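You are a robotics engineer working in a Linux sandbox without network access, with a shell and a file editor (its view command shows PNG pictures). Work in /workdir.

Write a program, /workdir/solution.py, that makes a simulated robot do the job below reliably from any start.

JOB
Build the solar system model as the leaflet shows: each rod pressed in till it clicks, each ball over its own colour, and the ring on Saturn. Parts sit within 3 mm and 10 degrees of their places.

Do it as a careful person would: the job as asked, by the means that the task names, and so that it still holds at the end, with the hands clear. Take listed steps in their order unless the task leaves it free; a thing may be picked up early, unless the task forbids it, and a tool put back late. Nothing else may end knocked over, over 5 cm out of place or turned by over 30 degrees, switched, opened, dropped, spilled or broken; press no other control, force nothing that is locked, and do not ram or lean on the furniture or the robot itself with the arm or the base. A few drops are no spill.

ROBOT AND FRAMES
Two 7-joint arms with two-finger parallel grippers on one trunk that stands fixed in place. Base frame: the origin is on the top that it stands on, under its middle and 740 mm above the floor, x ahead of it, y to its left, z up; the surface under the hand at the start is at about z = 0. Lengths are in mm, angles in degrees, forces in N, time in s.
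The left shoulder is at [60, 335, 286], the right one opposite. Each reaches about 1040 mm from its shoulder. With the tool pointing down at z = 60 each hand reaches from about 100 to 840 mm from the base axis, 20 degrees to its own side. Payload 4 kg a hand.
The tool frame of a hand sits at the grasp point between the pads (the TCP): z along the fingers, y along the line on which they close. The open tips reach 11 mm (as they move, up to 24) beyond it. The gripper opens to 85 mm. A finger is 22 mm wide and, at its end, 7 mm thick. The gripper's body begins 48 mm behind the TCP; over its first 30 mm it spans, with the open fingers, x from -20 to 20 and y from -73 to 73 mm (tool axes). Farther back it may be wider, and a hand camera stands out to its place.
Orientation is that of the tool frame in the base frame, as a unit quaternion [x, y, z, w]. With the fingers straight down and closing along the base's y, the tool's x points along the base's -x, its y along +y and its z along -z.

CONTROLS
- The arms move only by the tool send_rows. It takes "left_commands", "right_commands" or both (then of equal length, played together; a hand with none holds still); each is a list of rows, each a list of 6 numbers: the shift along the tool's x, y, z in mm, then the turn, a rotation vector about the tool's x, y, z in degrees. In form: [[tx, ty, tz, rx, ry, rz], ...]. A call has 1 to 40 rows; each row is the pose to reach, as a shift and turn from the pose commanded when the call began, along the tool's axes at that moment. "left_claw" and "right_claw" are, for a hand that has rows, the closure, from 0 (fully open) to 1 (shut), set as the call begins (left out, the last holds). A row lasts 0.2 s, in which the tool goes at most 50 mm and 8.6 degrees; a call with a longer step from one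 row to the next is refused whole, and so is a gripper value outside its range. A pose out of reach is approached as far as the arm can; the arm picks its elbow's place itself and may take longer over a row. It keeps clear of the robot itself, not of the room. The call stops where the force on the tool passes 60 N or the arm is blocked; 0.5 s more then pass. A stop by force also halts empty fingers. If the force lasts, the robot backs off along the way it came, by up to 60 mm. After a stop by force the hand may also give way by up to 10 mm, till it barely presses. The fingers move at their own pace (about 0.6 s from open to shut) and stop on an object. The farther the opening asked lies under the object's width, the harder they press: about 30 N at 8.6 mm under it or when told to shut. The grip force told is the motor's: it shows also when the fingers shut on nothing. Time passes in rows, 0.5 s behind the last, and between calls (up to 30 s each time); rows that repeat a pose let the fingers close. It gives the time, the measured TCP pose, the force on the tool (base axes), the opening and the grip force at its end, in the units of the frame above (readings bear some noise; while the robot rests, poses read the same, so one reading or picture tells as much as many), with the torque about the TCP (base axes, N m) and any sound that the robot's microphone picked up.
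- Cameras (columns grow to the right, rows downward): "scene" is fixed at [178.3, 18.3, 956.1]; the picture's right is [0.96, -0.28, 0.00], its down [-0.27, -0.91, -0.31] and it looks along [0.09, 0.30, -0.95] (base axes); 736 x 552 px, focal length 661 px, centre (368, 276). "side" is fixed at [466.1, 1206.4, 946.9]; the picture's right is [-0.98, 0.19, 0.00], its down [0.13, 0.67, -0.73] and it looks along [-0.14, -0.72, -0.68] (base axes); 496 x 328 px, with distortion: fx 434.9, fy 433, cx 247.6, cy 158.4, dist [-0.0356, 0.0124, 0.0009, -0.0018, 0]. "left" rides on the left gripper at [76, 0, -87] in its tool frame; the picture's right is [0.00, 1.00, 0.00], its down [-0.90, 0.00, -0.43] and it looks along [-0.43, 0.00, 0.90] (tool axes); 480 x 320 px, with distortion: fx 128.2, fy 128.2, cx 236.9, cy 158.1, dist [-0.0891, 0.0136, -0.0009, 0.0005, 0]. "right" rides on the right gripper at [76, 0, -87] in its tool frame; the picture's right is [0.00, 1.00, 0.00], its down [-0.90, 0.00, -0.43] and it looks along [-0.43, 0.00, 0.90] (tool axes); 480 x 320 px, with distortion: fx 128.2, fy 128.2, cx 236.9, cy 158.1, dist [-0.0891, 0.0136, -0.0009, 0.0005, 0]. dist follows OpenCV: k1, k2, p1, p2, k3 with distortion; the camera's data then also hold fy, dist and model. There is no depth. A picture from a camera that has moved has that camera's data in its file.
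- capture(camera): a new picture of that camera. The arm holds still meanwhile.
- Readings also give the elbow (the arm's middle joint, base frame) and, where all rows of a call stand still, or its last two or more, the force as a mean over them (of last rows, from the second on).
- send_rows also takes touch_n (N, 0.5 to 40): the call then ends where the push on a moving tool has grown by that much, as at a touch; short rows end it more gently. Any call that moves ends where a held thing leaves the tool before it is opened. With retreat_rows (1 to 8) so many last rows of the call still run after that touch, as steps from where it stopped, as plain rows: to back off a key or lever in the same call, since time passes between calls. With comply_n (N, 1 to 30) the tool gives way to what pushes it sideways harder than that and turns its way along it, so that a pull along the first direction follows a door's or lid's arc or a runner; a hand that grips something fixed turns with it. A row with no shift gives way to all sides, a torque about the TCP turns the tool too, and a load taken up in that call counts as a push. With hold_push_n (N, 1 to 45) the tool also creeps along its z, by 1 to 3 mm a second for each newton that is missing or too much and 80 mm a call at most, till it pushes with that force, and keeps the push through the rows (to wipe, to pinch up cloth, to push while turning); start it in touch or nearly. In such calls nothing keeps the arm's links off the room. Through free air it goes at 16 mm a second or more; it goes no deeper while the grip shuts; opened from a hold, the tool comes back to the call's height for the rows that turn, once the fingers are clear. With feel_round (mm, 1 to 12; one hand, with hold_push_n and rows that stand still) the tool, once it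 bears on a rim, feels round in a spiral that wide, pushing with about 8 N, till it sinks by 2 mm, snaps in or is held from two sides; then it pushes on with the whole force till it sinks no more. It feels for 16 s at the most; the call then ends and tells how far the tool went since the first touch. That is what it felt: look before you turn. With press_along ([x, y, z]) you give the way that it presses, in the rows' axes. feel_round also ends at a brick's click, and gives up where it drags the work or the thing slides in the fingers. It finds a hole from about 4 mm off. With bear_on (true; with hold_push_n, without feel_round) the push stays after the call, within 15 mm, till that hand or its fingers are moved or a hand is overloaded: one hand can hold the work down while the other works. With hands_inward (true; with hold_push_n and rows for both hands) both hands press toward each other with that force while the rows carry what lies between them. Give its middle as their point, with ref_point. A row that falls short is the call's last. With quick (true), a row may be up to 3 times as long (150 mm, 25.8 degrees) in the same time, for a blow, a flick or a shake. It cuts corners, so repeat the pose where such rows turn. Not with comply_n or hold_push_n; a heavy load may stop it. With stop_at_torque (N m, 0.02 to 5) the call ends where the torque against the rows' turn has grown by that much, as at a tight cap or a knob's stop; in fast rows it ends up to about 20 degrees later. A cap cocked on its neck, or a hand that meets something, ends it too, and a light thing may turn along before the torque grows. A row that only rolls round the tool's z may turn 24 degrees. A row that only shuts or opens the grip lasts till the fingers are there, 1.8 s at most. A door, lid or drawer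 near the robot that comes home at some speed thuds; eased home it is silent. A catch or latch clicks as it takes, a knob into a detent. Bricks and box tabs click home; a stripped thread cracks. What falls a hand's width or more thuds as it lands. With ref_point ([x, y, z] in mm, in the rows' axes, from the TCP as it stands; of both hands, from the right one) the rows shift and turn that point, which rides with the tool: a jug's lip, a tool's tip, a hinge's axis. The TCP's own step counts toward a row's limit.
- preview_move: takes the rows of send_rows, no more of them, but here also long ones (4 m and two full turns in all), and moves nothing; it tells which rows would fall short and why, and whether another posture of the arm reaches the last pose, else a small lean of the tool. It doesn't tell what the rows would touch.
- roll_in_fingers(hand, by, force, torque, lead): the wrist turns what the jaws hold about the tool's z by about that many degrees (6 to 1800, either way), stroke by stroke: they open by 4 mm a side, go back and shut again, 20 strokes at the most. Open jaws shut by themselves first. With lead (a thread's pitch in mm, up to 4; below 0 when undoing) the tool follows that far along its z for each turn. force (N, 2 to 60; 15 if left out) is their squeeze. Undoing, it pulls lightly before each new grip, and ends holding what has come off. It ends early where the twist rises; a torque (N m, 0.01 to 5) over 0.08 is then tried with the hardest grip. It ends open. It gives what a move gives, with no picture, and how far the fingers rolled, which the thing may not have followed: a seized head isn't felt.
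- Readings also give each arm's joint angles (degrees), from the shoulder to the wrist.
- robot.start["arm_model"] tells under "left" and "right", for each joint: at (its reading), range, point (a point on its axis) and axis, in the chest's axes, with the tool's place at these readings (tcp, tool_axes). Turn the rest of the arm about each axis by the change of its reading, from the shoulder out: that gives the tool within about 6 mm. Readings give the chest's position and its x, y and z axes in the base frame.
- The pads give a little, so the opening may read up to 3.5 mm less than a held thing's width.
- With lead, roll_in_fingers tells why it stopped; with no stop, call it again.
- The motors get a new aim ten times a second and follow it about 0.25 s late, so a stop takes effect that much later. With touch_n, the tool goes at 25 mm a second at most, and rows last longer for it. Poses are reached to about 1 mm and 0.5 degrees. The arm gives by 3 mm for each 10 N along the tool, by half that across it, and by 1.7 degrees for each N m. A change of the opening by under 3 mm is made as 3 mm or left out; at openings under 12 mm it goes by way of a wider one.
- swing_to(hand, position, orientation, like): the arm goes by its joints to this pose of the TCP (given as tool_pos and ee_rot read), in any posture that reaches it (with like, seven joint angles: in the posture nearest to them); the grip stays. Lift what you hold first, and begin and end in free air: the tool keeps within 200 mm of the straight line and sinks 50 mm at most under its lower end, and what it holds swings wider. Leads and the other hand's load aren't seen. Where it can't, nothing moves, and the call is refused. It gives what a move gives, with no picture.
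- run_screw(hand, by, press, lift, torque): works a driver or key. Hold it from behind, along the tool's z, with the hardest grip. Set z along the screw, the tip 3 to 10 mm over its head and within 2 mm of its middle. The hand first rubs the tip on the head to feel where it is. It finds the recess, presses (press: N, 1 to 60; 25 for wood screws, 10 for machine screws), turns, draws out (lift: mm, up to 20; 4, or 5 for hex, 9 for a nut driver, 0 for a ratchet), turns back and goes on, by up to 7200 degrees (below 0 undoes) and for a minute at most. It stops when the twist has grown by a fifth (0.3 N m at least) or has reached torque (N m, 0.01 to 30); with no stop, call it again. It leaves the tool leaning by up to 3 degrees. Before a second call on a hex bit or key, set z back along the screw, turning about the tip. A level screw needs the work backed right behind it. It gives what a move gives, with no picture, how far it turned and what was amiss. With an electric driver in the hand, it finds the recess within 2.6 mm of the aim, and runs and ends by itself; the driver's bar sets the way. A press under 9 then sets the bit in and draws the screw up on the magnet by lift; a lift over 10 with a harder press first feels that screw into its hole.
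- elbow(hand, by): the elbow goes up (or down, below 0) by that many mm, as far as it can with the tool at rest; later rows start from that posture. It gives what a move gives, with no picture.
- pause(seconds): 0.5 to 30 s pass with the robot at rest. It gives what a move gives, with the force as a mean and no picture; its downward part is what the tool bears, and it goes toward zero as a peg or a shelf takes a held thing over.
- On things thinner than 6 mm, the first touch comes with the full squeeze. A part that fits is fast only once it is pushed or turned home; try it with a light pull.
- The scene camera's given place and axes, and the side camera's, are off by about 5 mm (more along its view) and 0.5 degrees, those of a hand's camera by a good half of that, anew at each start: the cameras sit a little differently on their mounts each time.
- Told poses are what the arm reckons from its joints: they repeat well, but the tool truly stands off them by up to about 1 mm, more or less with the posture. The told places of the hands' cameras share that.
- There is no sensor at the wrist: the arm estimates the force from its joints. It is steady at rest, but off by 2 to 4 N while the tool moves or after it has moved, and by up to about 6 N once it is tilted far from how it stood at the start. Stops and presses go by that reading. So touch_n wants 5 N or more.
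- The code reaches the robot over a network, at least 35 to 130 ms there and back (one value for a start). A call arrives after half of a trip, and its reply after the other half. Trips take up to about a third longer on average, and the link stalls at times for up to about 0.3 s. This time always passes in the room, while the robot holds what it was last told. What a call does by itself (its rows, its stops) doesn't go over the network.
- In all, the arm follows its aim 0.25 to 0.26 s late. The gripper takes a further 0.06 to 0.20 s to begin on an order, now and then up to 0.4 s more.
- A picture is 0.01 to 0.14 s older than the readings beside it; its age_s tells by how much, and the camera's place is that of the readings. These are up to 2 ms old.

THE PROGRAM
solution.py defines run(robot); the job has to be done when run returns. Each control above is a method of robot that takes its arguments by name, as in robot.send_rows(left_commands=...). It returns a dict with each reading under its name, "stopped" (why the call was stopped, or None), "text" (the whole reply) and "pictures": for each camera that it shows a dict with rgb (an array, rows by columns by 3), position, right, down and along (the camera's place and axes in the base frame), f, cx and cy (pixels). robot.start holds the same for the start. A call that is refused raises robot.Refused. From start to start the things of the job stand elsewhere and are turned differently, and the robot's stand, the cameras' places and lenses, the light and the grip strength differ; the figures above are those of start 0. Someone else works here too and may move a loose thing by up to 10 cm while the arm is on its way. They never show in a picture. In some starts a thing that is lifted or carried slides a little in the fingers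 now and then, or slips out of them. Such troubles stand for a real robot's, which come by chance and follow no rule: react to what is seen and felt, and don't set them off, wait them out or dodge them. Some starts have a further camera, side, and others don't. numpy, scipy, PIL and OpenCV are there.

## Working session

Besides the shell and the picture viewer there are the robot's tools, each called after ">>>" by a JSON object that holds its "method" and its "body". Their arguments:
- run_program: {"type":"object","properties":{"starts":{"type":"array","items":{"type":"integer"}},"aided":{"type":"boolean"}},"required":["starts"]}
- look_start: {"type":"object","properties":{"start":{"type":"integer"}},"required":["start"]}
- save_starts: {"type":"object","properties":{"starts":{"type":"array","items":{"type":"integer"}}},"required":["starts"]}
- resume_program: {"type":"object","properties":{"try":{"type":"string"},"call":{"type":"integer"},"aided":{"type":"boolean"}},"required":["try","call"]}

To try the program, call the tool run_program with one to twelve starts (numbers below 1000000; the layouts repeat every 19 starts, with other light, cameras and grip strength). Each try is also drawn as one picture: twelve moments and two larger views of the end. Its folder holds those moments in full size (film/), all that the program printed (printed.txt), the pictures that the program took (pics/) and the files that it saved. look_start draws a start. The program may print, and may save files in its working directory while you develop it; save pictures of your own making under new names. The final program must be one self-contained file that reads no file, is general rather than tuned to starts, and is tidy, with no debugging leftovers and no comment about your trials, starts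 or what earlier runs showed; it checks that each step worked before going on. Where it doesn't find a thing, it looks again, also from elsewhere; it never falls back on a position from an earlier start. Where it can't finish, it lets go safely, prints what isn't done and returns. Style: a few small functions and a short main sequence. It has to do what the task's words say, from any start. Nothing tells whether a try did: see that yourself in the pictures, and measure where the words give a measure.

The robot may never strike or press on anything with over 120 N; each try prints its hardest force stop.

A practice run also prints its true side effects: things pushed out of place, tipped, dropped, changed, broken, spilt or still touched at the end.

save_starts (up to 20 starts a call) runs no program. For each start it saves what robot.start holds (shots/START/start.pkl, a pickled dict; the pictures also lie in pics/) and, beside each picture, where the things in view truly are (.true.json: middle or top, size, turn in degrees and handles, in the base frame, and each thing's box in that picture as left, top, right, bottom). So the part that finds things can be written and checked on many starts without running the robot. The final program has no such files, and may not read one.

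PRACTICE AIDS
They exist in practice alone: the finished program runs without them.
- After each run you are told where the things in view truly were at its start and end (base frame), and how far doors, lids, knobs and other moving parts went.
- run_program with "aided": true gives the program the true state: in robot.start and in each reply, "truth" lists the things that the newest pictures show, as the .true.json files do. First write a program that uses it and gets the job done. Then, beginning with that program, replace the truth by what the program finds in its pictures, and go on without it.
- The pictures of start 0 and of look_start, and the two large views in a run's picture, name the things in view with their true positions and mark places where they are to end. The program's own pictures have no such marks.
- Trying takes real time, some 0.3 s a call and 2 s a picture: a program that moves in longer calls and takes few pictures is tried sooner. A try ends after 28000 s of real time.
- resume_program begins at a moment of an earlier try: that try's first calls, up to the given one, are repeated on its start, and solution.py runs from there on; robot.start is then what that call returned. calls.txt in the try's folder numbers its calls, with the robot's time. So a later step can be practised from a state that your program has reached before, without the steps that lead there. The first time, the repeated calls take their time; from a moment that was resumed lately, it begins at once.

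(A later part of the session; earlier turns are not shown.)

```bash
cd /workdir; ls runs; cut -c1-170 runs/015_start1/trace.txt | tail -22; echo; cut -c1-170 runs/015_start4/trace.txt | tail -12; echo; grep -h -E "hops|press" runs/015_start[234]/trace.txt | cut -c1-130; tail -8 runs/015_start2/trace.txt | cut -c1-170; tail -9 runs/015_start3/trace.txt| cut -c1-170
```

```text
002_start0
003_start0
004_start0
005_start0
006_start0
007_start0
008_start0
009_start0
010_start5
011_start5
012_start0
013_start0
014_start0
015_start1
015_start2
015_start3
015_start4
[16 68] calib [4.86, 1.4, -6.06, -0.01, -0.07, -0.31] [338.1 301.9  24.  236.7] 0.08 5
[27 102] calib [3.01, 4.4, 0.71, 0.51, -0.17, 0.09] [337.8 302.3  24.  237.2] 0.08 5
[29 109] aligned [  5.4 -13.1   4.7] {'bla': None, 'nep': [-1.0, 2.0], 'ura': [-3.0, -1.0], 'mar': [-0.0, 1.0], 'ear': [-0.0, 1.0], 'ven': [-1.0, 1.0], 'mer': [-2.0, 1.0]
[29 109] == white rod of neptune
[37 121]    fit 3v score 0.64 sup 0.84 [373.3 553.7  35. ] moved [-0.9  0.9  0. ] true (array([ 1.7, -1.7, -0. ]), 0)
[43 131]    took left [373.5 554.9  85.6  82.5  -7. ] open 8.0
[46 136]    disc [ 0.9 -0.9 -0.3 -0.5]
[46 136]    seat [272.2 211.6  58.7 330.   -7. ]
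[51 145]    hops 13.0 1.2
[58 155]    ! heard: snap
[59 156]    press [330.  -5.] 13.6/0 1.0/4 0.5/9 -0.7/14 11.6/1
[59 156] == white rod of uranus
[69 171]    fit 3v score 0.72 sup 0.91 [409.8 587.6  35. ] moved [ 0.2 -0.5 -0. ] true None
[75 181]    took left [406.4 588.5  85.1 165.  -20. ] open 8.0
[79 189]    disc [-1.3 -0.7  0.1  0.1]
[79 189]    seat [240.1 328.2  57.6   0.  -20. ]
[115 236]    hops 12.8 12.9 14.0 13.3 14.4 13.3 14.9 13.0 14.4 14.0 13.8 13.0
[115 236] PRINT Not done: white rod of uranus: it does not go in
[118 236] PRINT end 292 s real, cpu 30

[178 329]    took left [452.2 545.3 100.6   0.    0. ] open 7.9
[182 334]    disc [ 1.5 -2.   0.4  0.1]
[182 334]    seat [324.7 261.1  74.4 345.    0. ]
[184 340]    hops 1.2
[192 351]    ! heard: snap
[193 352]    press [345.   0.] 14.0/0 0.8/4 0.6/11 0.5/17 -0.7/20 11.6/0
[193 352] == grey rod of mercury
[205 367]    fit 3v score 0.82 sup 0.92 [487.3 579.2  46. ] moved [-0.8 -1.3 -0. ] true (array([0.7, 0.8, 0. ]), 0)
[211 377]    took left [487.5 580.5 100.6  82.5  -7. ] open 7.9
[213 382]    ! stopped (left hand): the held thing left the tool; the commanded pose is now the measured one
[213 382] PRINT Not done: grey rod of mercury: the left hand did not get there (stopped (left hand): the held thing left the tool; the commanded pose is now the measured 
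[216 382] PRINT end 452 s real, cpu 33

[52 147]    hops 12.8 1.1
[60 158]    press [337.5 -10. ] 14.0/-3 1.0/5 0.8/10 -0.5/16 11.4/-1
[81 194]    hops 1.0
[89 204]    press [ 15. -20.] 12.5/-3 -0.2/3 -0.5/10 -1.7/15 11.1/-2
[111 238]    hops 1.2
[119 249]    press [352.5 -15. ] 13.7/-2 0.5/5 0.1/12 -1.0/15 10.9/-3
[142 280]    hops 1.1
[155 296]    press [0. 0.] 14.2/-1 1.2/3 1.0/7 0.6/13 0.4/18 0.3/22 0.2/29 0.1/34 -0.8/41 11.9/-2
[178 330]    hops 1.1
[188 343]    press [345.   0.] 13.7/-2 1.2/3 0.9/8 0.4/15 0.1/21 0.1/27 11.9/-2
[212 379]    hops 1.0
[220 390]    press [ 7.5 -5. ] 14.0/-2 1.1/5 0.7/10 -0.6/12 12.0/-3
[243 421]    hops 1.0
[252 433]    press [15.  0.] 14.5/-3 1.1/2 0.8/7 0.5/13 -0.5/16 12.0/-2
[281 472]    hops 12.9 14.0 1.3
[290 484]    press [345.   0.] 14.4/-3 1.1/2 0.6/8 0.6/13 -0.4/17 12.0/-2
[320 525]    hops 13.0 14.0 0.9
[329 537]    press [0. 0.] 14.0/-3 1.0/3 0.7/8 0.6/15 -0.5/18 11.8/-3
[46 147]    hops 1.2
[55 159]    press [330.  -5.] 14.3/0 0.9/5 0.6/10 0.3/19 -0.6/21 11.7/0
[108 238]    hops 12.3 12.6 14.2 13.2 13.2 13.3 14.6 13.3 14.1 12.8 14.6 0.9
[116 248]    press [  0. -15.] 13.4/-1 0.6/4 0.2/12 -1.1/16 10.8/-2
[138 282]    hops 1.5
[147 294]    press [  0. -10.] 13.6/-0 0.7/3 0.3/10 0.0/18 -0.9/23 11.8/1
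[170 326]    hops 1.6
[182 341]    press [0. 0.] 13.8/2 1.1/5 0.8/9 0.8/14 0.4/19 0.2/24 0.2/28 -0.6/34 11.9/0
[206 378]    hops 1.3
[215 390]    press [345.   0.] 14.5/0 0.9/3 0.8/9 0.5/16 -0.5/18 11.8/1
[239 425]    hops 1.2
[248 438]    press [7.5 0. ] 14.2/-2 1.0/4 0.9/9 0.7/17 -0.5/21 12.1/0
[278 477]    hops 12.5 13.7 1.2
[287 489]    press [15.  0.] 14.1/1 1.0/3 0.8/7 0.4/14 -0.6/18 12.0/-0
[317 528]    hops 12.5 13.1 1.0
[325 539]    press [345.   0.] 14.2/1 1.0/4 0.7/8 -0.5/13 11.7/0
[349 573]    hops 1.2
[358 586]    press [352.5   0. ] 13.9/-1 1.1/3 1.0/7 0.8/13 -0.4/17 12.2/0
[379 636]    hops -0.7
[407 685]    hops -0.5n
[431 721]    hops -0.3
[455 765]    hops 0.2
[474 810]    hops -0.2n
[500 858]    hops 0.5
[53 148]    hops 12.9 14.0 1.0
[61 159]    press [337.5  -5. ] 14.2/0 0.7/5 0.3/10 -0.6/14 11.9/-0
[83 194]    hops 1.5
[92 206]    press [  7.5 -15. ] 13.2/-0 0.3/4 -0.1/10 -0.2/15 -1.3/21 11.5/0
[114 241]    hops 2.6
[123 253]    press [352.5 -10. ] 14.2/-0 0.5/4 0.1/10 0.0/16 -1.0/21 12.1/-0
[152 294]    hops 12.5 13.9 1.1
[160 305]    press [0. 0.] 13.6/1 1.0/3 0.6/8 -0.4/11 12.2/-2
[184 340]    hops 1.2
[193 352]    press [345.   0.] 14.0/0 0.8/4 0.6/11 0.5/17 -0.7/20 11.6/0
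[329 537]    press [0. 0.] 14.0/-3 1.0/3 0.7/8 0.6/15 -0.5/18 11.8/-3
[329 537] == neptune ball
[340 556]    fit 3v score 0.93 sup 0.99 [ 45.6 208.5  27.5] moved [0.1 0.1 0.2] true (array([0.4, 0.5, 0.5]), 0)
[345 565]    took right [ 49.4 207.5  69.1 165.   35. ] open 32.4
[347 568]    disc None
[347 568]    disc None
[347 568] PRINT Not done: neptune ball: the disc is not in view
[350 568] PRINT end 674 s real, cpu 42
[498 853]    seat [315.4 348.  102.7 127.5  35. ]
[500 858]    hops 0.5
[502 861] == saturn ball
[509 870]    fit 3v score 0.53 sup 0.71 [54.  97.8 28.9] moved [ 0.7  0.5 -0.1] true (array([1. , 0.2, 1.1]), 0)
[515 880]    took right [ 55.1  98.7  68.  217.5  25. ] open 43.2
[518 890]    disc None
[518 890]    disc None
[518 890] PRINT Not done: saturn ball: the disc is not in view
[521 890] PRINT end 1045 s real, cpu 50
```

```bash
cd /workdir && cat dev/p1_kit.py && cat dev/p2_see.py
```

```text
"""Builds the solar system model: nine rods clicked into the disc, nine balls on them, the ring on Saturn."""
import copy
import itertools
import re

import cv2
import numpy as np
from scipy.ndimage import map_coordinates, maximum_filter
from scipy.optimize import least_squares
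from scipy.spatial.transform import Rotation

UP = np.array([0.0, 0.0, 1.0])

# ---------------------------------------------------------------- the kit (mm, degrees)

DISC_TOP, DISC_RADIUS, SOCKET_RADIUS, SOCKET_DEPTH = 24.0, 127.0, 12.0, 15.0
RACK_TOP, RACK_FLOOR, RACK_PITCH, RACK_HALF = 24.0, 6.0, (60.0, 50.0, 0.0), (77.0, 67.0)
TRAY_TOP, PEG_HEIGHT, TRAY_PITCH, TRAY_HALF = 12.0, 10.0, (85.0, 72.0, 0.0), (110.0, 95.0)
ROD_RADIUS, BALL_FLAT, LEDGE_RADIUS, LEDGE_DROP = 4.0, 6.0, 22.0, 3.5
RING_OUTER, RING_INNER, RING_THICKNESS, STAND_TOP = 29.0, 19.0, 5.0, 14.0

# A tone is (log red/green, log green/blue, log brightness against the picture's bright parts).
RODS = {  # length, tone
    "white": (58.0, (0.01, 0.04, -0.05)),
    "grey": (80.0, (0.0, 0.01, -0.6)),
    "black": (102.0, (0.02, 0.04, -1.4)),
}
PLANETS = {  # in the leaflet's order: rod, socket (radius, angle), ball radius, peg on the tray, tone
    "neptune": ("white", (112, 356), 16.5, (1, 0), (0.15, -0.62, -0.75)),
    "uranus": ("white", (104, 288), 17.0, (0, -1), (-0.62, 0.01, -0.55)),
    "mars": ("white", (80, 322), 13.0, (1, -1), (0.78, 0.20, -0.9)),
    "earth": ("grey", (72, 145), 15.0, (-1, 0), (-0.51, -0.27, -0.7)),
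    "venus": ("grey", (65, 25), 14.0, (1, 1), (0.05, 0.19, -0.2)),
    "mercury": ("grey", (58, 248), 12.0, (0, 0), (-0.02, -0.04, -0.5)),
    "saturn": ("black", (96, 200), 18.0, (0, 1), (0.13, 0.35, -0.35)),
    "jupiter": ("black", (88, 86), 23.0, (-1, 1), (0.36, 0.45, -0.4)),
    "sun": ("black", (0, 0), 27.0, (-1, -1), (0.22, 1.09, -0.4)),
}
RING_TONE = (0.14, 0.47, -0.35)


def unit(v):
    return v / (np.linalg.norm(v, axis=-1, keepdims=True) + 1e-9)


def heading(degrees):
    a = np.radians(degrees)
    return np.stack([np.cos(a), np.sin(a), 0 * a], -1)


def bearing(v):
    return np.degrees(np.arctan2(v[1], v[0]))


def placed(points, pose):
    """Points of a body, seen in the base frame; pose is x, y, z, yaw and optionally two leans."""
    angles = np.r_[pose[3:], 0, 0][:3]
    return Rotation.from_euler("ZYX", angles, degrees=True).apply(points) + pose[:3]


SOCKETS = {name: spec[1][0] * heading(spec[1][1]) for name, spec in PLANETS.items()}
PEGS = np.array([(*spec[3], 0) for spec in PLANETS.values()]) * TRAY_PITCH
RACK_HOLES = np.array(list(itertools.product((-1, 0, 1), (-1, 0, 1), (0,)))) * RACK_PITCH


def circle(centre, radius, eye, count=24):
    """Outline of a level circle: points, and outward normals square to the line of sight."""
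    out = heading(np.arange(count) * 360 / count)
    points = centre[..., None, :] + radius * out
    return points, unit(np.cross(points - eye, np.cross(UP, out)))


def beads(start, end, radius):
    """A rod-shaped obstacle as a row of spheres (x, y, z, radius)."""
    centres = np.linspace(start, end, 2 + int(1.5 * np.linalg.norm(np.subtract(end, start)) / radius))
    return np.c_[centres, np.full(len(centres), radius)]


def joined(outlines):
    return tuple(np.concatenate(each, -2) for each in zip(*outlines))


class Part:
    """A loose part of the kit. pos is its middle (None while unknown), axis its upright direction."""
    def __init__(self, name, planet, tone, width, foot):
        self.name, self.planet, self.tone, self.width, self.foot = name, planet, np.array(tone), width, foot
        self.pos, self.axis, self.done = None, UP, False


class Rod(Part):
    def __init__(self, planet):
        self.colour = PLANETS[planet][0]
        self.length, tone = RODS[self.colour]
        super().__init__(f"{self.colour} rod of {planet}", planet, tone, 2 * ROD_RADIUS, self.length / 2)
        self.seat, self.entry, self.tilts = self.foot - SOCKET_DEPTH, SOCKET_DEPTH, (0, -7, 7, -14, 14, -20, -26, -33)

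    def spheres(self):
        return beads(self.pos - self.foot * self.axis, self.pos + (self.foot - 2) * self.axis, ROD_RADIUS + 0.5)

    def body(self, centre, eye, count=5):
        low = RACK_TOP - RACK_FLOOR + 5 - self.foot
        return centre[..., None, :] + np.linspace(low, self.foot - 4, count)[:, None] * self.axis

    def outline(self, centre, eye, count=24):
        core = self.body(centre, eye, count // 2)
        side = unit(np.cross(core - eye, self.axis))
        return joined((core + ROD_RADIUS * s, s) for s in (side, -side))


class Ball(Part):
    def __init__(self, planet):
        rod, _, self.radius, _, tone = PLANETS[planet]
        width = 2 * (LEDGE_RADIUS if planet == "saturn" else self.radius)
        super().__init__(f"{planet} ball", planet, tone, width, np.sqrt(self.radius ** 2 - BALL_FLAT ** 2))
        self.seat, self.entry = RODS[rod][0] - SOCKET_DEPTH - 3, self.foot + 3
        self.tilts = (35, 30, 40, 25, 45, 18, 52, 10, 0)

    def spheres(self):
        return np.array([[*self.pos, self.width / 2]])

    def rim(self, centre, eye, count):
        sight = (centre - eye)[..., None, :]
        across = unit(np.cross(sight, UP + [1e-3, 0, 0]))
        turn = heading(np.arange(count) * 360 / count)
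        out = turn[:, :1] * across + turn[:, 1:2] * unit(np.cross(sight, across))
        return out, self.radius / np.sqrt(np.maximum(1 - self.radius ** 2 / (sight ** 2).sum(-1, keepdims=True), 0.1))

    def body(self, centre, eye):
        out, radius = self.rim(centre, eye, 6)
        return centre[..., None, :] + 0.6 * radius * out

    def outline(self, centre, eye, count=24):
        out, radius = self.rim(centre, eye, count)
        ledge = [circle(centre - LEDGE_DROP * UP, LEDGE_RADIUS, eye, count // 2)] if self.planet == "saturn" else []
        return joined([(centre[..., None, :] + radius * out, out), *ledge])


class Ring(Part):
    def __init__(self):
        super().__init__("ring", "saturn", RING_TONE, 2 * RING_OUTER, RING_THICKNESS / 2)
        self.seat, self.entry, self.tilts = Ball("saturn").seat, 18.0, (15, 8, 22, 0, 30, -10, 40, -20)

    def spheres(self):
        return np.c_[circle(self.pos, RING_OUTER - 4, UP)[0], np.full(24, 4.5)]

    def body(self, centre, eye):
        return circle(centre + self.foot * UP, (RING_OUTER + RING_INNER) / 2, eye, 8)[0]

    def outline(self, centre, eye, count=24):
        top = centre + self.foot * UP
        inner, outward = circle(top, RING_INNER, eye, count // 2)
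        return joined([circle(top, RING_OUTER, eye, count // 2), (inner, -outward)])


# ---------------------------------------------------------------- seeing

WORK_AREA = np.array([[-150.0, -150.0], [750.0, 750.0]])
OPPONENT = np.array([[0.33, 0.34, 0.33], [1.0, -1.0, 0.0], [0.6, 0.6, -1.2]])


class View:
    """A picture with its camera. blind holds boxes (eight corners each) that hide what lies behind them."""
    def __init__(self, picture, mount=np.zeros(6), blind=()):
        self.eye = np.array(picture["position"], float)
        self.axes = np.array([picture[k] for k in ("right", "down", "along")], float)
        self.focal = np.array([picture["f"], picture.get("fy", picture["f"])])
        self.centre = np.array([picture["cx"], picture["cy"]])
        self.lens = np.array(picture.get("dist", np.zeros(5)), float)
        moved = self.remounted(mount)
        self.eye, self.axes = moved.eye, moved.axes
        rgb = np.asarray(picture["rgb"], np.float32)[..., :3]
        self.bright = np.percentile(rgb.mean(-1), 85)
        self.image = cv2.resize(rgb, None, fx=2, fy=2, interpolation=cv2.INTER_CUBIC).clip(0, 255)
        hidden = np.zeros(self.image.shape[:2], np.uint8)
        for corners in blind:
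            cv2.fillConvexPoly(hidden, cv2.convexHull(np.int32(2 * self.project(corners) + 1)), 1)
        self.image[hidden > 0] = np.nan

    def remounted(self, mount):
        """The same picture from a camera that is shifted and turned by mount, in its own axes."""
        view = copy.copy(self)
        view.eye = self.eye + mount[:3] @ self.axes
        view.axes = Rotation.from_rotvec(mount[3:], degrees=True).as_matrix() @ self.axes
        return view

    def project(self, points):
        seen = (points - self.eye) @ self.axes.T
        depth = np.maximum(seen[..., 2], 0.3 * np.linalg.norm(seen, axis=-1))
        x, y = seen[..., 0] / depth, seen[..., 1] / depth
        k1, k2, p1, p2, k3 = self.lens
        r2 = x * x + y * y
        gain = 1 + r2 * (k1 + r2 * (k2 + r2 * k3)) + 2 * (p1 * y + p2 * x)
        return np.stack([x * gain + p2 * r2, y * gain + p1 * r2], -1) * self.focal + self.centre

    def colours(self, pixels):
        """Colours at these pixels; NaN where hidden or outside the picture."""
        where = [2 * pixels[..., 1] + 0.5, 2 * pixels[..., 0] + 0.5]
        return np.stack([map_coordinates(self.image[..., k], where, order=1, cval=np.nan) for k in range(3)], -1)

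    def traced(self, points, normals):
        pixels = self.project(points)
        return pixels, unit(self.project(points + 0.1 * normals) - pixels)

    def contrast(self, a, b):
        """How much two colours differ, relative to their brightness."""
        return np.linalg.norm((a - b) @ OPPONENT.T, axis=-1) / (0.5 * (a + b).mean(-1) + 0.3 * self.bright)

    def edges(self, points, normals, reach):
        """The strongest edge within reach pixels across each outline point: pixel, direction and weight."""
        pixels, across = self.traced(points, normals)
        steps = np.arange(-reach - 0.75, reach + 0.76, 0.25)
        profile = self.colours(pixels[:, None] + steps[:, None] * across[:, None])
        slope = np.linalg.norm((profile[:, 4:] - profile[:, :-4]) @ OPPONENT.T, axis=-1)
        visible = np.isfinite(slope).all(1)
        slope, steps, row = np.nan_to_num(slope), steps[2:-2], np.arange(len(pixels))
        peaks = (slope[:, 1:-1] >= slope[:, 2:]) & (slope[:, 1:-1] >= slope[:, :-2])
        best = 1 + (peaks * slope[:, 1:-1] / (1 + (steps[1:-1] / reach) ** 2)).argmax(1)
        before, peak, after = (slope[row, best + k] for k in (-1, 0, 1))
        shift = steps[best] + 0.125 * np.clip((after - before) / (2 * peak - before - after + 1e-6), -1, 1)
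        weight = np.clip((peak / self.bright - 0.01) / 0.04, 0, 1) * peaks.any(1)
        return pixels + shift[:, None] * across, across, np.where(visible, weight, np.nan)


def fit(model, start, spread, reaches=(3, 2, 1.5)):
    """Fits model(values) -> [(view, points, normals)] to the edges in the views.

    Gives the values and, for each outline point, how well an edge supports it (NaN where hidden)."""
    start, spread = np.array(start, float), np.r_[spread, 0.3]
    values = np.r_[start, 0]
    for reach in reaches:
        found = [view.edges(points, normals, reach) for view, points, normals in model(values[:-1])]
        pixels, across, weight = (np.concatenate(each) for each in zip(*found))

        def gaps(v):
            traced = np.concatenate([view.project(points) for view, points, _ in model(v[:-1])])
            return ((traced - pixels) * across).sum(1) + v[-1]

        def misfit(v):
            g = gaps(v)
            soft = np.sign(g) * np.sqrt(np.log1p((g / 0.4) ** 2))
            return np.r_[soft * np.nan_to_num(weight), (v - np.r_[start, 0]) / spread]

        values = least_squares(misfit, values, x_scale=spread, xtol=1e-4).x
    return values[:-1], weight * (np.abs(gaps(values)) < 0.7)


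def share(values):
    """The mean along the last axis, in which hidden samples count only where they are most."""
    return np.nansum(values, -1) / np.maximum(np.isfinite(values).sum(-1), 0.5 * values.shape[-1])


def likeness(view, part, centres):
    """For each centre, from 0 to 1, how much the view looks as if the part were there."""
    logs = np.log(view.colours(view.project(part.body(centres, view.eye))) + 15)
    tone = np.stack([logs[..., 0] - logs[..., 1], logs[..., 1] - logs[..., 2],
                     logs.mean(-1) - np.log(view.bright + 15)], -1)
    slack = np.r_[0.1 + 0.25 * np.abs(part.tone[:2]), 0.45]
    score = share(np.exp(-0.5 * (((tone - part.tone) / slack) ** 2).sum(-1)))
    worth = score > 0.15
    pixels, across = view.traced(*part.outline(centres[worth], view.eye))
    step = view.contrast(view.colours(pixels - 1.3 * across), view.colours(pixels + 1.3 * across))
    score[~worth] = 0
    score[worth] = np.sqrt(score[worth]) * share(np.tanh(step / 0.14) ** 2)
    return score


def grid(area, z, step):
    x, y = np.meshgrid(*(np.arange(low, high + step / 2, step) for low, high in np.transpose(area)))
    return np.stack([x, y, np.full_like(x, z)], -1)


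def around(point, reach):
    return np.array([point[:2] - reach, point[:2] + reach])


def best_pattern(maps, offsets, cells, yaws):
    """The pose (x, y, z, yaw) at which score maps over the grid cells, each read at its offset, add up most."""
    step, best = cells[0, 1, 0] - cells[0, 0, 0], (-np.inf, None)
    maps = [maximum_filter(m, 2).astype(np.float32) for m in maps]
    for yaw in yaws:
        shifts = placed(offsets, [0, 0, 0, yaw])[:, :2] / step
        total = sum(cv2.warpAffine(m, np.c_[np.eye(2), -0.5 - s], m.shape[::-1]) for m, s in zip(maps, shifts))
        if total.max() > best[0]:
            best = total.max(), np.r_[cells.reshape(-1, 3)[total.argmax()], yaw]
    return best[1], best[0] / len(maps)


def spot_disc(view, area=WORK_AREA, yaws=np.arange(0, 360, 2)):
    """Rough pose of the disc, from its pattern of bright rings on a dark ground."""
    cells = grid(area, DISC_TOP, 2)
    level = np.nan_to_num(np.log(view.colours(view.project(cells)).max(-1) + 15), nan=4.0).astype(np.float32)
    radius = 2 * np.hypot(*np.mgrid[-9:10, -9:10])
    hole, ring, ground = (cv2.filter2D(level, -1, np.float32(band / band.sum())) for band in
                          (radius < 3, (radius > 6.5) & (radius < 11), (radius > 13.5) & (radius < 18)))
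    ringness = np.clip(np.minimum(ring - hole, ring - ground), 0, 0.4)
    return best_pattern([ringness] * len(SOCKETS), list(SOCKETS.values()), cells, yaws)[0]


def fit_disc(view, rough, lean=0.15):
    """The disc's exact pose as this view sees it, or None if its sockets are not there."""
    def model(pose):
        return [(view, *joined(zip(*circle(placed(list(SOCKETS.values()), pose), SOCKET_RADIUS, view.eye, 32))))]

    pose, support = fit(model, np.r_[rough[:2], DISC_TOP, rough[3], 0, 0], [5, 5, 3, 3, lean, lean], (3, 2, 2, 1.5))
    return pose if (share(support.reshape(len(SOCKETS), -1)) > 0.55).sum() >= 3 else None


def calibrate(views, discs):
    """The camera's mount, and the disc's pose, with which several views agree on the disc; and their misfit."""
    sockets = list(SOCKETS.values())
    seen = [view.project(placed(sockets, disc)) for view, disc in zip(views, discs)]

    def misfit(v):
        true = placed(sockets, [v[6], v[7], DISC_TOP, v[8]])
        gaps = [view.remounted(v[:6]).project(true) - pixels for view, pixels in zip(views, seen)]
        return np.r_[np.ravel(gaps), 0.03 * v[:3], 0.3 * v[3:6]]

    best = least_squares(misfit, np.r_[np.zeros(6), discs[-1][[0, 1, 3]]])
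    return best.x[:6], np.insert(best.x[6:], 2, DISC_TOP), best.fun.std()


def outside(cells, taken):
    """Which cells lie outside all the circles (x, y, radius) that are taken."""
    taken = np.reshape(taken, (-1, 3))
    return (np.linalg.norm(cells[..., None, :2] - taken[:, :2], axis=-1) > taken[:, 2]).all(-1)


def spot_holder(view, parts, places, floor, taken):
    """The pose of the rack or the tray, from most of its parts standing at their places; None if none shows."""
    cells = grid(WORK_AREA, floor, 2.5)
    free = outside(cells, taken)
    maps = [likeness(view, part, cells + part.foot * UP) * free for part in parts]
    pose, score = best_pattern(maps, places, cells, np.arange(0, 360, 1.5))
    return pose if score > 0.33 else None


def spot(views, part, cells):
    """The likeliest of the cells for the part's middle, and its score."""
    score = np.mean([likeness(view, part, cells) for view in views], 0)
    return cells[score.argmax()], score.max()


def fit_part(views, part, rough, spread):
    """The part's exact middle, and the share of its outline that edges support."""
    middle, support = fit(lambda p: [(view, *part.outline(p, view.eye, 64)) for view in views], rough, spread)
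    return middle, share(support)
```

```bash
cd /workdir && cat dev/p3_move.py
```

```text
# ---------------------------------------------------------------- moving
# A pose is the TCP's x, y and z, the yaw of the hand's camera side, and the fingers' tilt toward that side.

SHOULDERS = {"left": np.array([60.0, 335.0, 286.0]), "right": np.array([60.0, -335.0, 286.0])}
JOINT_SIGNS = {"left": np.array([-1, 1, 1, 1, 1, 1, 1]), "right": np.array([1, 1, -1, 1, -1, 1, -1])}
PARKING = {"left": (300, 660, 330, 50, 0), "right": (220, -110, 330, 55, 0)}
UPPER_ARM, FOREARM, HAND_LENGTH, FULL_OPENING = 421.0, 314.0, 310.0, 85.0
RISE = np.array([0.0, 0.0, 1.0, 0.0, 0.0])

ROBOT_BODY = np.concatenate([  # the left arm's column and shoulder; the camera mast's foot, bracket and pole
    beads((60, 330, 0), (60, 330, 240), 52), beads((60, 335, 280), (60, 335, 290), 88),
    beads((0, 0, 0), (0, 0, 40), 54), beads((-100, 0, 92), (34, 0, 92), 38), beads((-20, 0, 115), (-130, 0, 700), 25)])
BOUNDS = np.array([  # planes (normal, offset) that the hands stay behind: table, wall, and the leaflet's side of the table
    (0, 0, -1, -TRAY_TOP), (0.707, -0.707, 0, 420), (0.612, -0.612, -0.5, 165)])


class Setback(Exception):
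    """A step has not worked."""


def tool_axes(pose):
    """The tool's x, y and z as columns."""
    ahead, tilt = heading(pose[..., 3]), np.radians(pose[..., 4:5])
    x = np.cos(tilt) * ahead + np.sin(tilt) * UP
    z = np.sin(tilt) * ahead - np.cos(tilt) * UP
    return np.stack([x, np.cross(z, x), z], -1)


def poses_at(point, hold, tilts):
    """Poses of all yaws and these tilts in which hold, a point in the tool's axes, lies on point."""
    poses = np.array([(0, 0, 0, yaw, tilt) for tilt in tilts for yaw in np.arange(0, 360, 7.5)])
    poses[:, :3] = point - tool_axes(poses) @ hold
    return poses


def tip(opening):
    """How far the fingers reach beyond the TCP."""
    return 11 + 57 * (np.sqrt(1 - (opening / 114 - 0.105) ** 2) - 0.767)


def hand_boxes(opening):
    """Boxes (x, y and z ranges in the tool's axes) round one half of the hand, the finger's three first."""
    t, h = tip(opening), opening / 2
    return np.reshape([
        (-11, 11, h, h + 7.5, t - 38, t), (-11, 11, h, h + 12, t - 42, t - 14), (-18, 18, h + 2, h + 30, t - 56, t - 38),
        (-20, 20, 8, 0.4 * h + 56, -80, t - 52), (-20, 20, 0, 30, -80, -48), (-42, 42, 0, 60, -110, -72),
        (-46, 46, 0, 46, -340, -110), (58, 98, 0, 18, -118, -74), (30, 78, 0, 46, -180, -135),
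        (-66, -30, 0, 28, -150, -95)], (-1, 3, 2))


def corners(boxes):
    """The corners of the boxes and of their mirror images in the other half of the hand."""
    half = np.array([list(itertools.product(*box)) for box in boxes])
    return np.concatenate([half, half * [1, -1, 1]])


def clearance(positions, axes, opening, spheres, load=()):
    """For each place of the tool, the least gap between the hand, with its load (boxes), and the obstacles."""
    boxes = hand_boxes(opening)
    local = (spheres[:, :3] - positions[:, None]) @ axes
    local[..., 1] = np.abs(local[..., 1])
    gaps = [(np.linalg.norm(local - local.clip(*box.T), axis=-1) - spheres[:, 3]).min(1) for box in (*boxes, *load)]
    body = positions[:, None] + corners(boxes[2:]).reshape(-1, 3) @ axes.transpose(0, 2, 1)
    return np.minimum(np.min(gaps, 0), (BOUNDS[:, 3] - body @ BOUNDS[:, :3].T).min((1, 2)))


def crowding(gap, wanted):
    """The cost of a gap: none from the wanted one on, 1 at half of it, and prohibitive at a touch."""
    return (2 * np.maximum(1 - gap / wanted, 0)) ** 2 + 5 * np.maximum(1.5 - gap, 0)


def turned(order, *angles):
    return Rotation.from_euler(order, np.stack(angles, -1), degrees=True)


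class Hand:
    """One arm. pose is the one last commanded, from which the rows of the next call count."""
    def __init__(self, robot, side):
        self.robot, self.side, self.shoulder, self.mount = robot, side, SHOULDERS[side], np.zeros(6)
        self.read(robot.start)
        self.pose = self.measured()

    def read(self, reply):
        self.pos = np.array(reply[f"{self.side}_tool_pos"], float)
        self.axes = Rotation.from_quat(reply[f"{self.side}_ee_rot"]).as_matrix()
        self.force = np.array(reply[f"{self.side}_ft_force"], float)
        self.opening = reply[f"{self.side}_opening"]
        self.stopped, self.clicked = reply["stopped"], bool(re.search("heard.*(snap|click)", reply["text"]))

    def measured(self):
        tilt = np.degrees(np.arctan2(self.axes[2, 0], -self.axes[2, 2]))
        return np.r_[self.pos, bearing(np.cross(UP, self.axes[:, 1])), tilt]

    def joints(self, poses):
        """The joint angles that reach the poses with the elbow straight up."""
        axes = tool_axes(poses)
        x, y, z = (poses[:, :3] - HAND_LENGTH * axes[..., 2] - self.shoulder).T
        span = np.sqrt(x * x + y * y + z * z).clip(150, UPPER_ARM + FOREARM - 1)
        rise = np.arctan2(z, np.hypot(x, y)) + np.arccos((span ** 2 + UPPER_ARM ** 2 - FOREARM ** 2) / (2 * span * UPPER_ARM))
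        bend = np.arccos((span ** 2 - UPPER_ARM ** 2 - FOREARM ** 2) / (2 * UPPER_ARM * FOREARM))
        swing, pitch, bend = np.degrees([np.arctan2(y, x), np.pi / 2 - rise, bend])
        wrist = turned("ZY", swing, pitch + bend).inv() * Rotation.from_matrix(axes * [-1, -1, 1])
        return np.c_[swing, pitch, 0 * swing, bend, wrist.as_euler("ZYZ", degrees=True)]

    def sweep(self, start, end, count=16):
        """The tool's positions and axes while the joints go evenly from one pose to the other."""
        q = np.linspace(*self.joints(np.array([start, end])), count).T
        upper, fore = turned("ZY", q[0], q[1]), turned("ZY", q[0], q[1] + q[3])
        tool = fore * turned("ZYZ", q[4], q[5], q[6] + 180)
        positions = self.shoulder + upper.apply(UPPER_ARM * UP) + fore.apply(FOREARM * UP) + tool.apply(HAND_LENGTH * UP)
        return positions, tool.as_matrix()

    def strain(self, poses):
        """The cost of poses for the joints: large near their limits, near a straight wrist, and behind the mast."""
        swing, _, _, bend, twist, flex, roll = self.joints(poses).T
        excess = [swing - 90, bend - 138, 35 - bend, 2 * (22 - flex), flex - 105, abs(twist) - 135, abs(roll) - 150]
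        return (roll / 250) ** 2 + (twist / 200) ** 2 + sum((np.maximum(e, 0) / 4) ** 2 for e in excess)

    def rate(self, poses, opening, spheres, margin=14, lifts=(0, 15, 30, 45)):
        """The cost of coming down to each of the poses, from the arm's joints and from what stands near."""
        cost = np.max([self.strain(poses + lift * RISE) for lift in lifts], 0)
        easy = poses[cost < 10]
        gaps = [clearance(easy[:, :3] + lift * UP, tool_axes(easy), opening, spheres) for lift in lifts]
        cost[cost < 10] += crowding(np.min(gaps, 0), margin)
        return cost

    def send(self, rows, **options):
        self.read(self.robot.send_rows(**{f"{self.side}_commands": np.asarray(rows).tolist()}, **options))

    def push(self, shift, step=1.5, **options):
        """Goes straight on by shift, where the hand may meet something."""
        count, way = min(1 + int(np.linalg.norm(shift) / step), 40), unit(shift)
        self.send(np.linspace(0, np.r_[shift @ tool_axes(self.pose), 0, 0, 0], count + 1)[1:], **options)
        self.pose = self.pose + np.r_[way * ((self.pos - self.pose[:3]) @ way) if self.stopped else shift, 0, 0]

    def check_arrival(self):
        if self.stopped or np.linalg.norm(self.pos - self.pose[:3]) > 6:
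            self.pose = self.measured()
            raise Setback(f"the {self.side} hand did not get there ({self.stopped or 'out of reach'})")

    def move(self, point, step=30.0):
        """Goes straight to a point through free air."""
        self.push(point[:3] - self.pose[:3], step)
        self.check_arrival()

    def swing(self, pose):
        """Goes to a pose by the joints, so that the elbow stays up and away from the wall."""
        orientation, posture = Rotation.from_matrix(tool_axes(pose)).as_quat(), self.joints(pose[None])[0]
        try:
            self.read(self.robot.swing_to(hand=self.side, position=pose[:3].tolist(), orientation=orientation.tolist(),
                                          like=(posture * JOINT_SIGNS[self.side]).tolist()))
        except self.robot.Refused as refusal:
            raise Setback(f"the {self.side} arm cannot swing there ({refusal})") from refusal
        self.pose = pose
        self.check_arrival()

    def travel(self, goal, spheres, load=()):
        """Rises, crosses over at heights that keep the hand and its load clear, and comes down at goal."""
        def cost(ends):
            legs = np.concatenate([np.linspace(low, high, 4)[1:] for low, high in zip((self.pose, goal), ends)])
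            positions, axes = self.sweep(*ends)
            gaps = clearance(np.r_[legs[:, :3], positions], np.r_[tool_axes(legs), axes], self.opening, spheres, load)
            return (ends[0][2] + ends[1][2]) / 300 + self.strain(legs).mean() + 10 * crowding(gaps, 35).mean()

        if np.abs(goal - self.pose).max() > 0.5:
            lifted = ([pose + lift * RISE for lift in (0, 30, 60, 100, 150)] for pose in (self.pose, goal))
            start, end = min(itertools.product(*lifted), key=cost)
            if start[2] > self.pose[2]:
                self.move(start)
            self.swing(end)
            if end[2] > goal[2]:
                self.move(goal)

    def grip(self, opening):
        self.send(np.zeros((4, 6)), **{f"{self.side}_claw": float(np.clip(1 - opening / FULL_OPENING, 0, 1))})

    def look(self):
        fingers = self.pos + corners(hand_boxes(self.opening)[:5]) @ self.axes.T
        return View(self.robot.capture(camera=self.side)["pictures"][self.side], self.mount, fingers)
```

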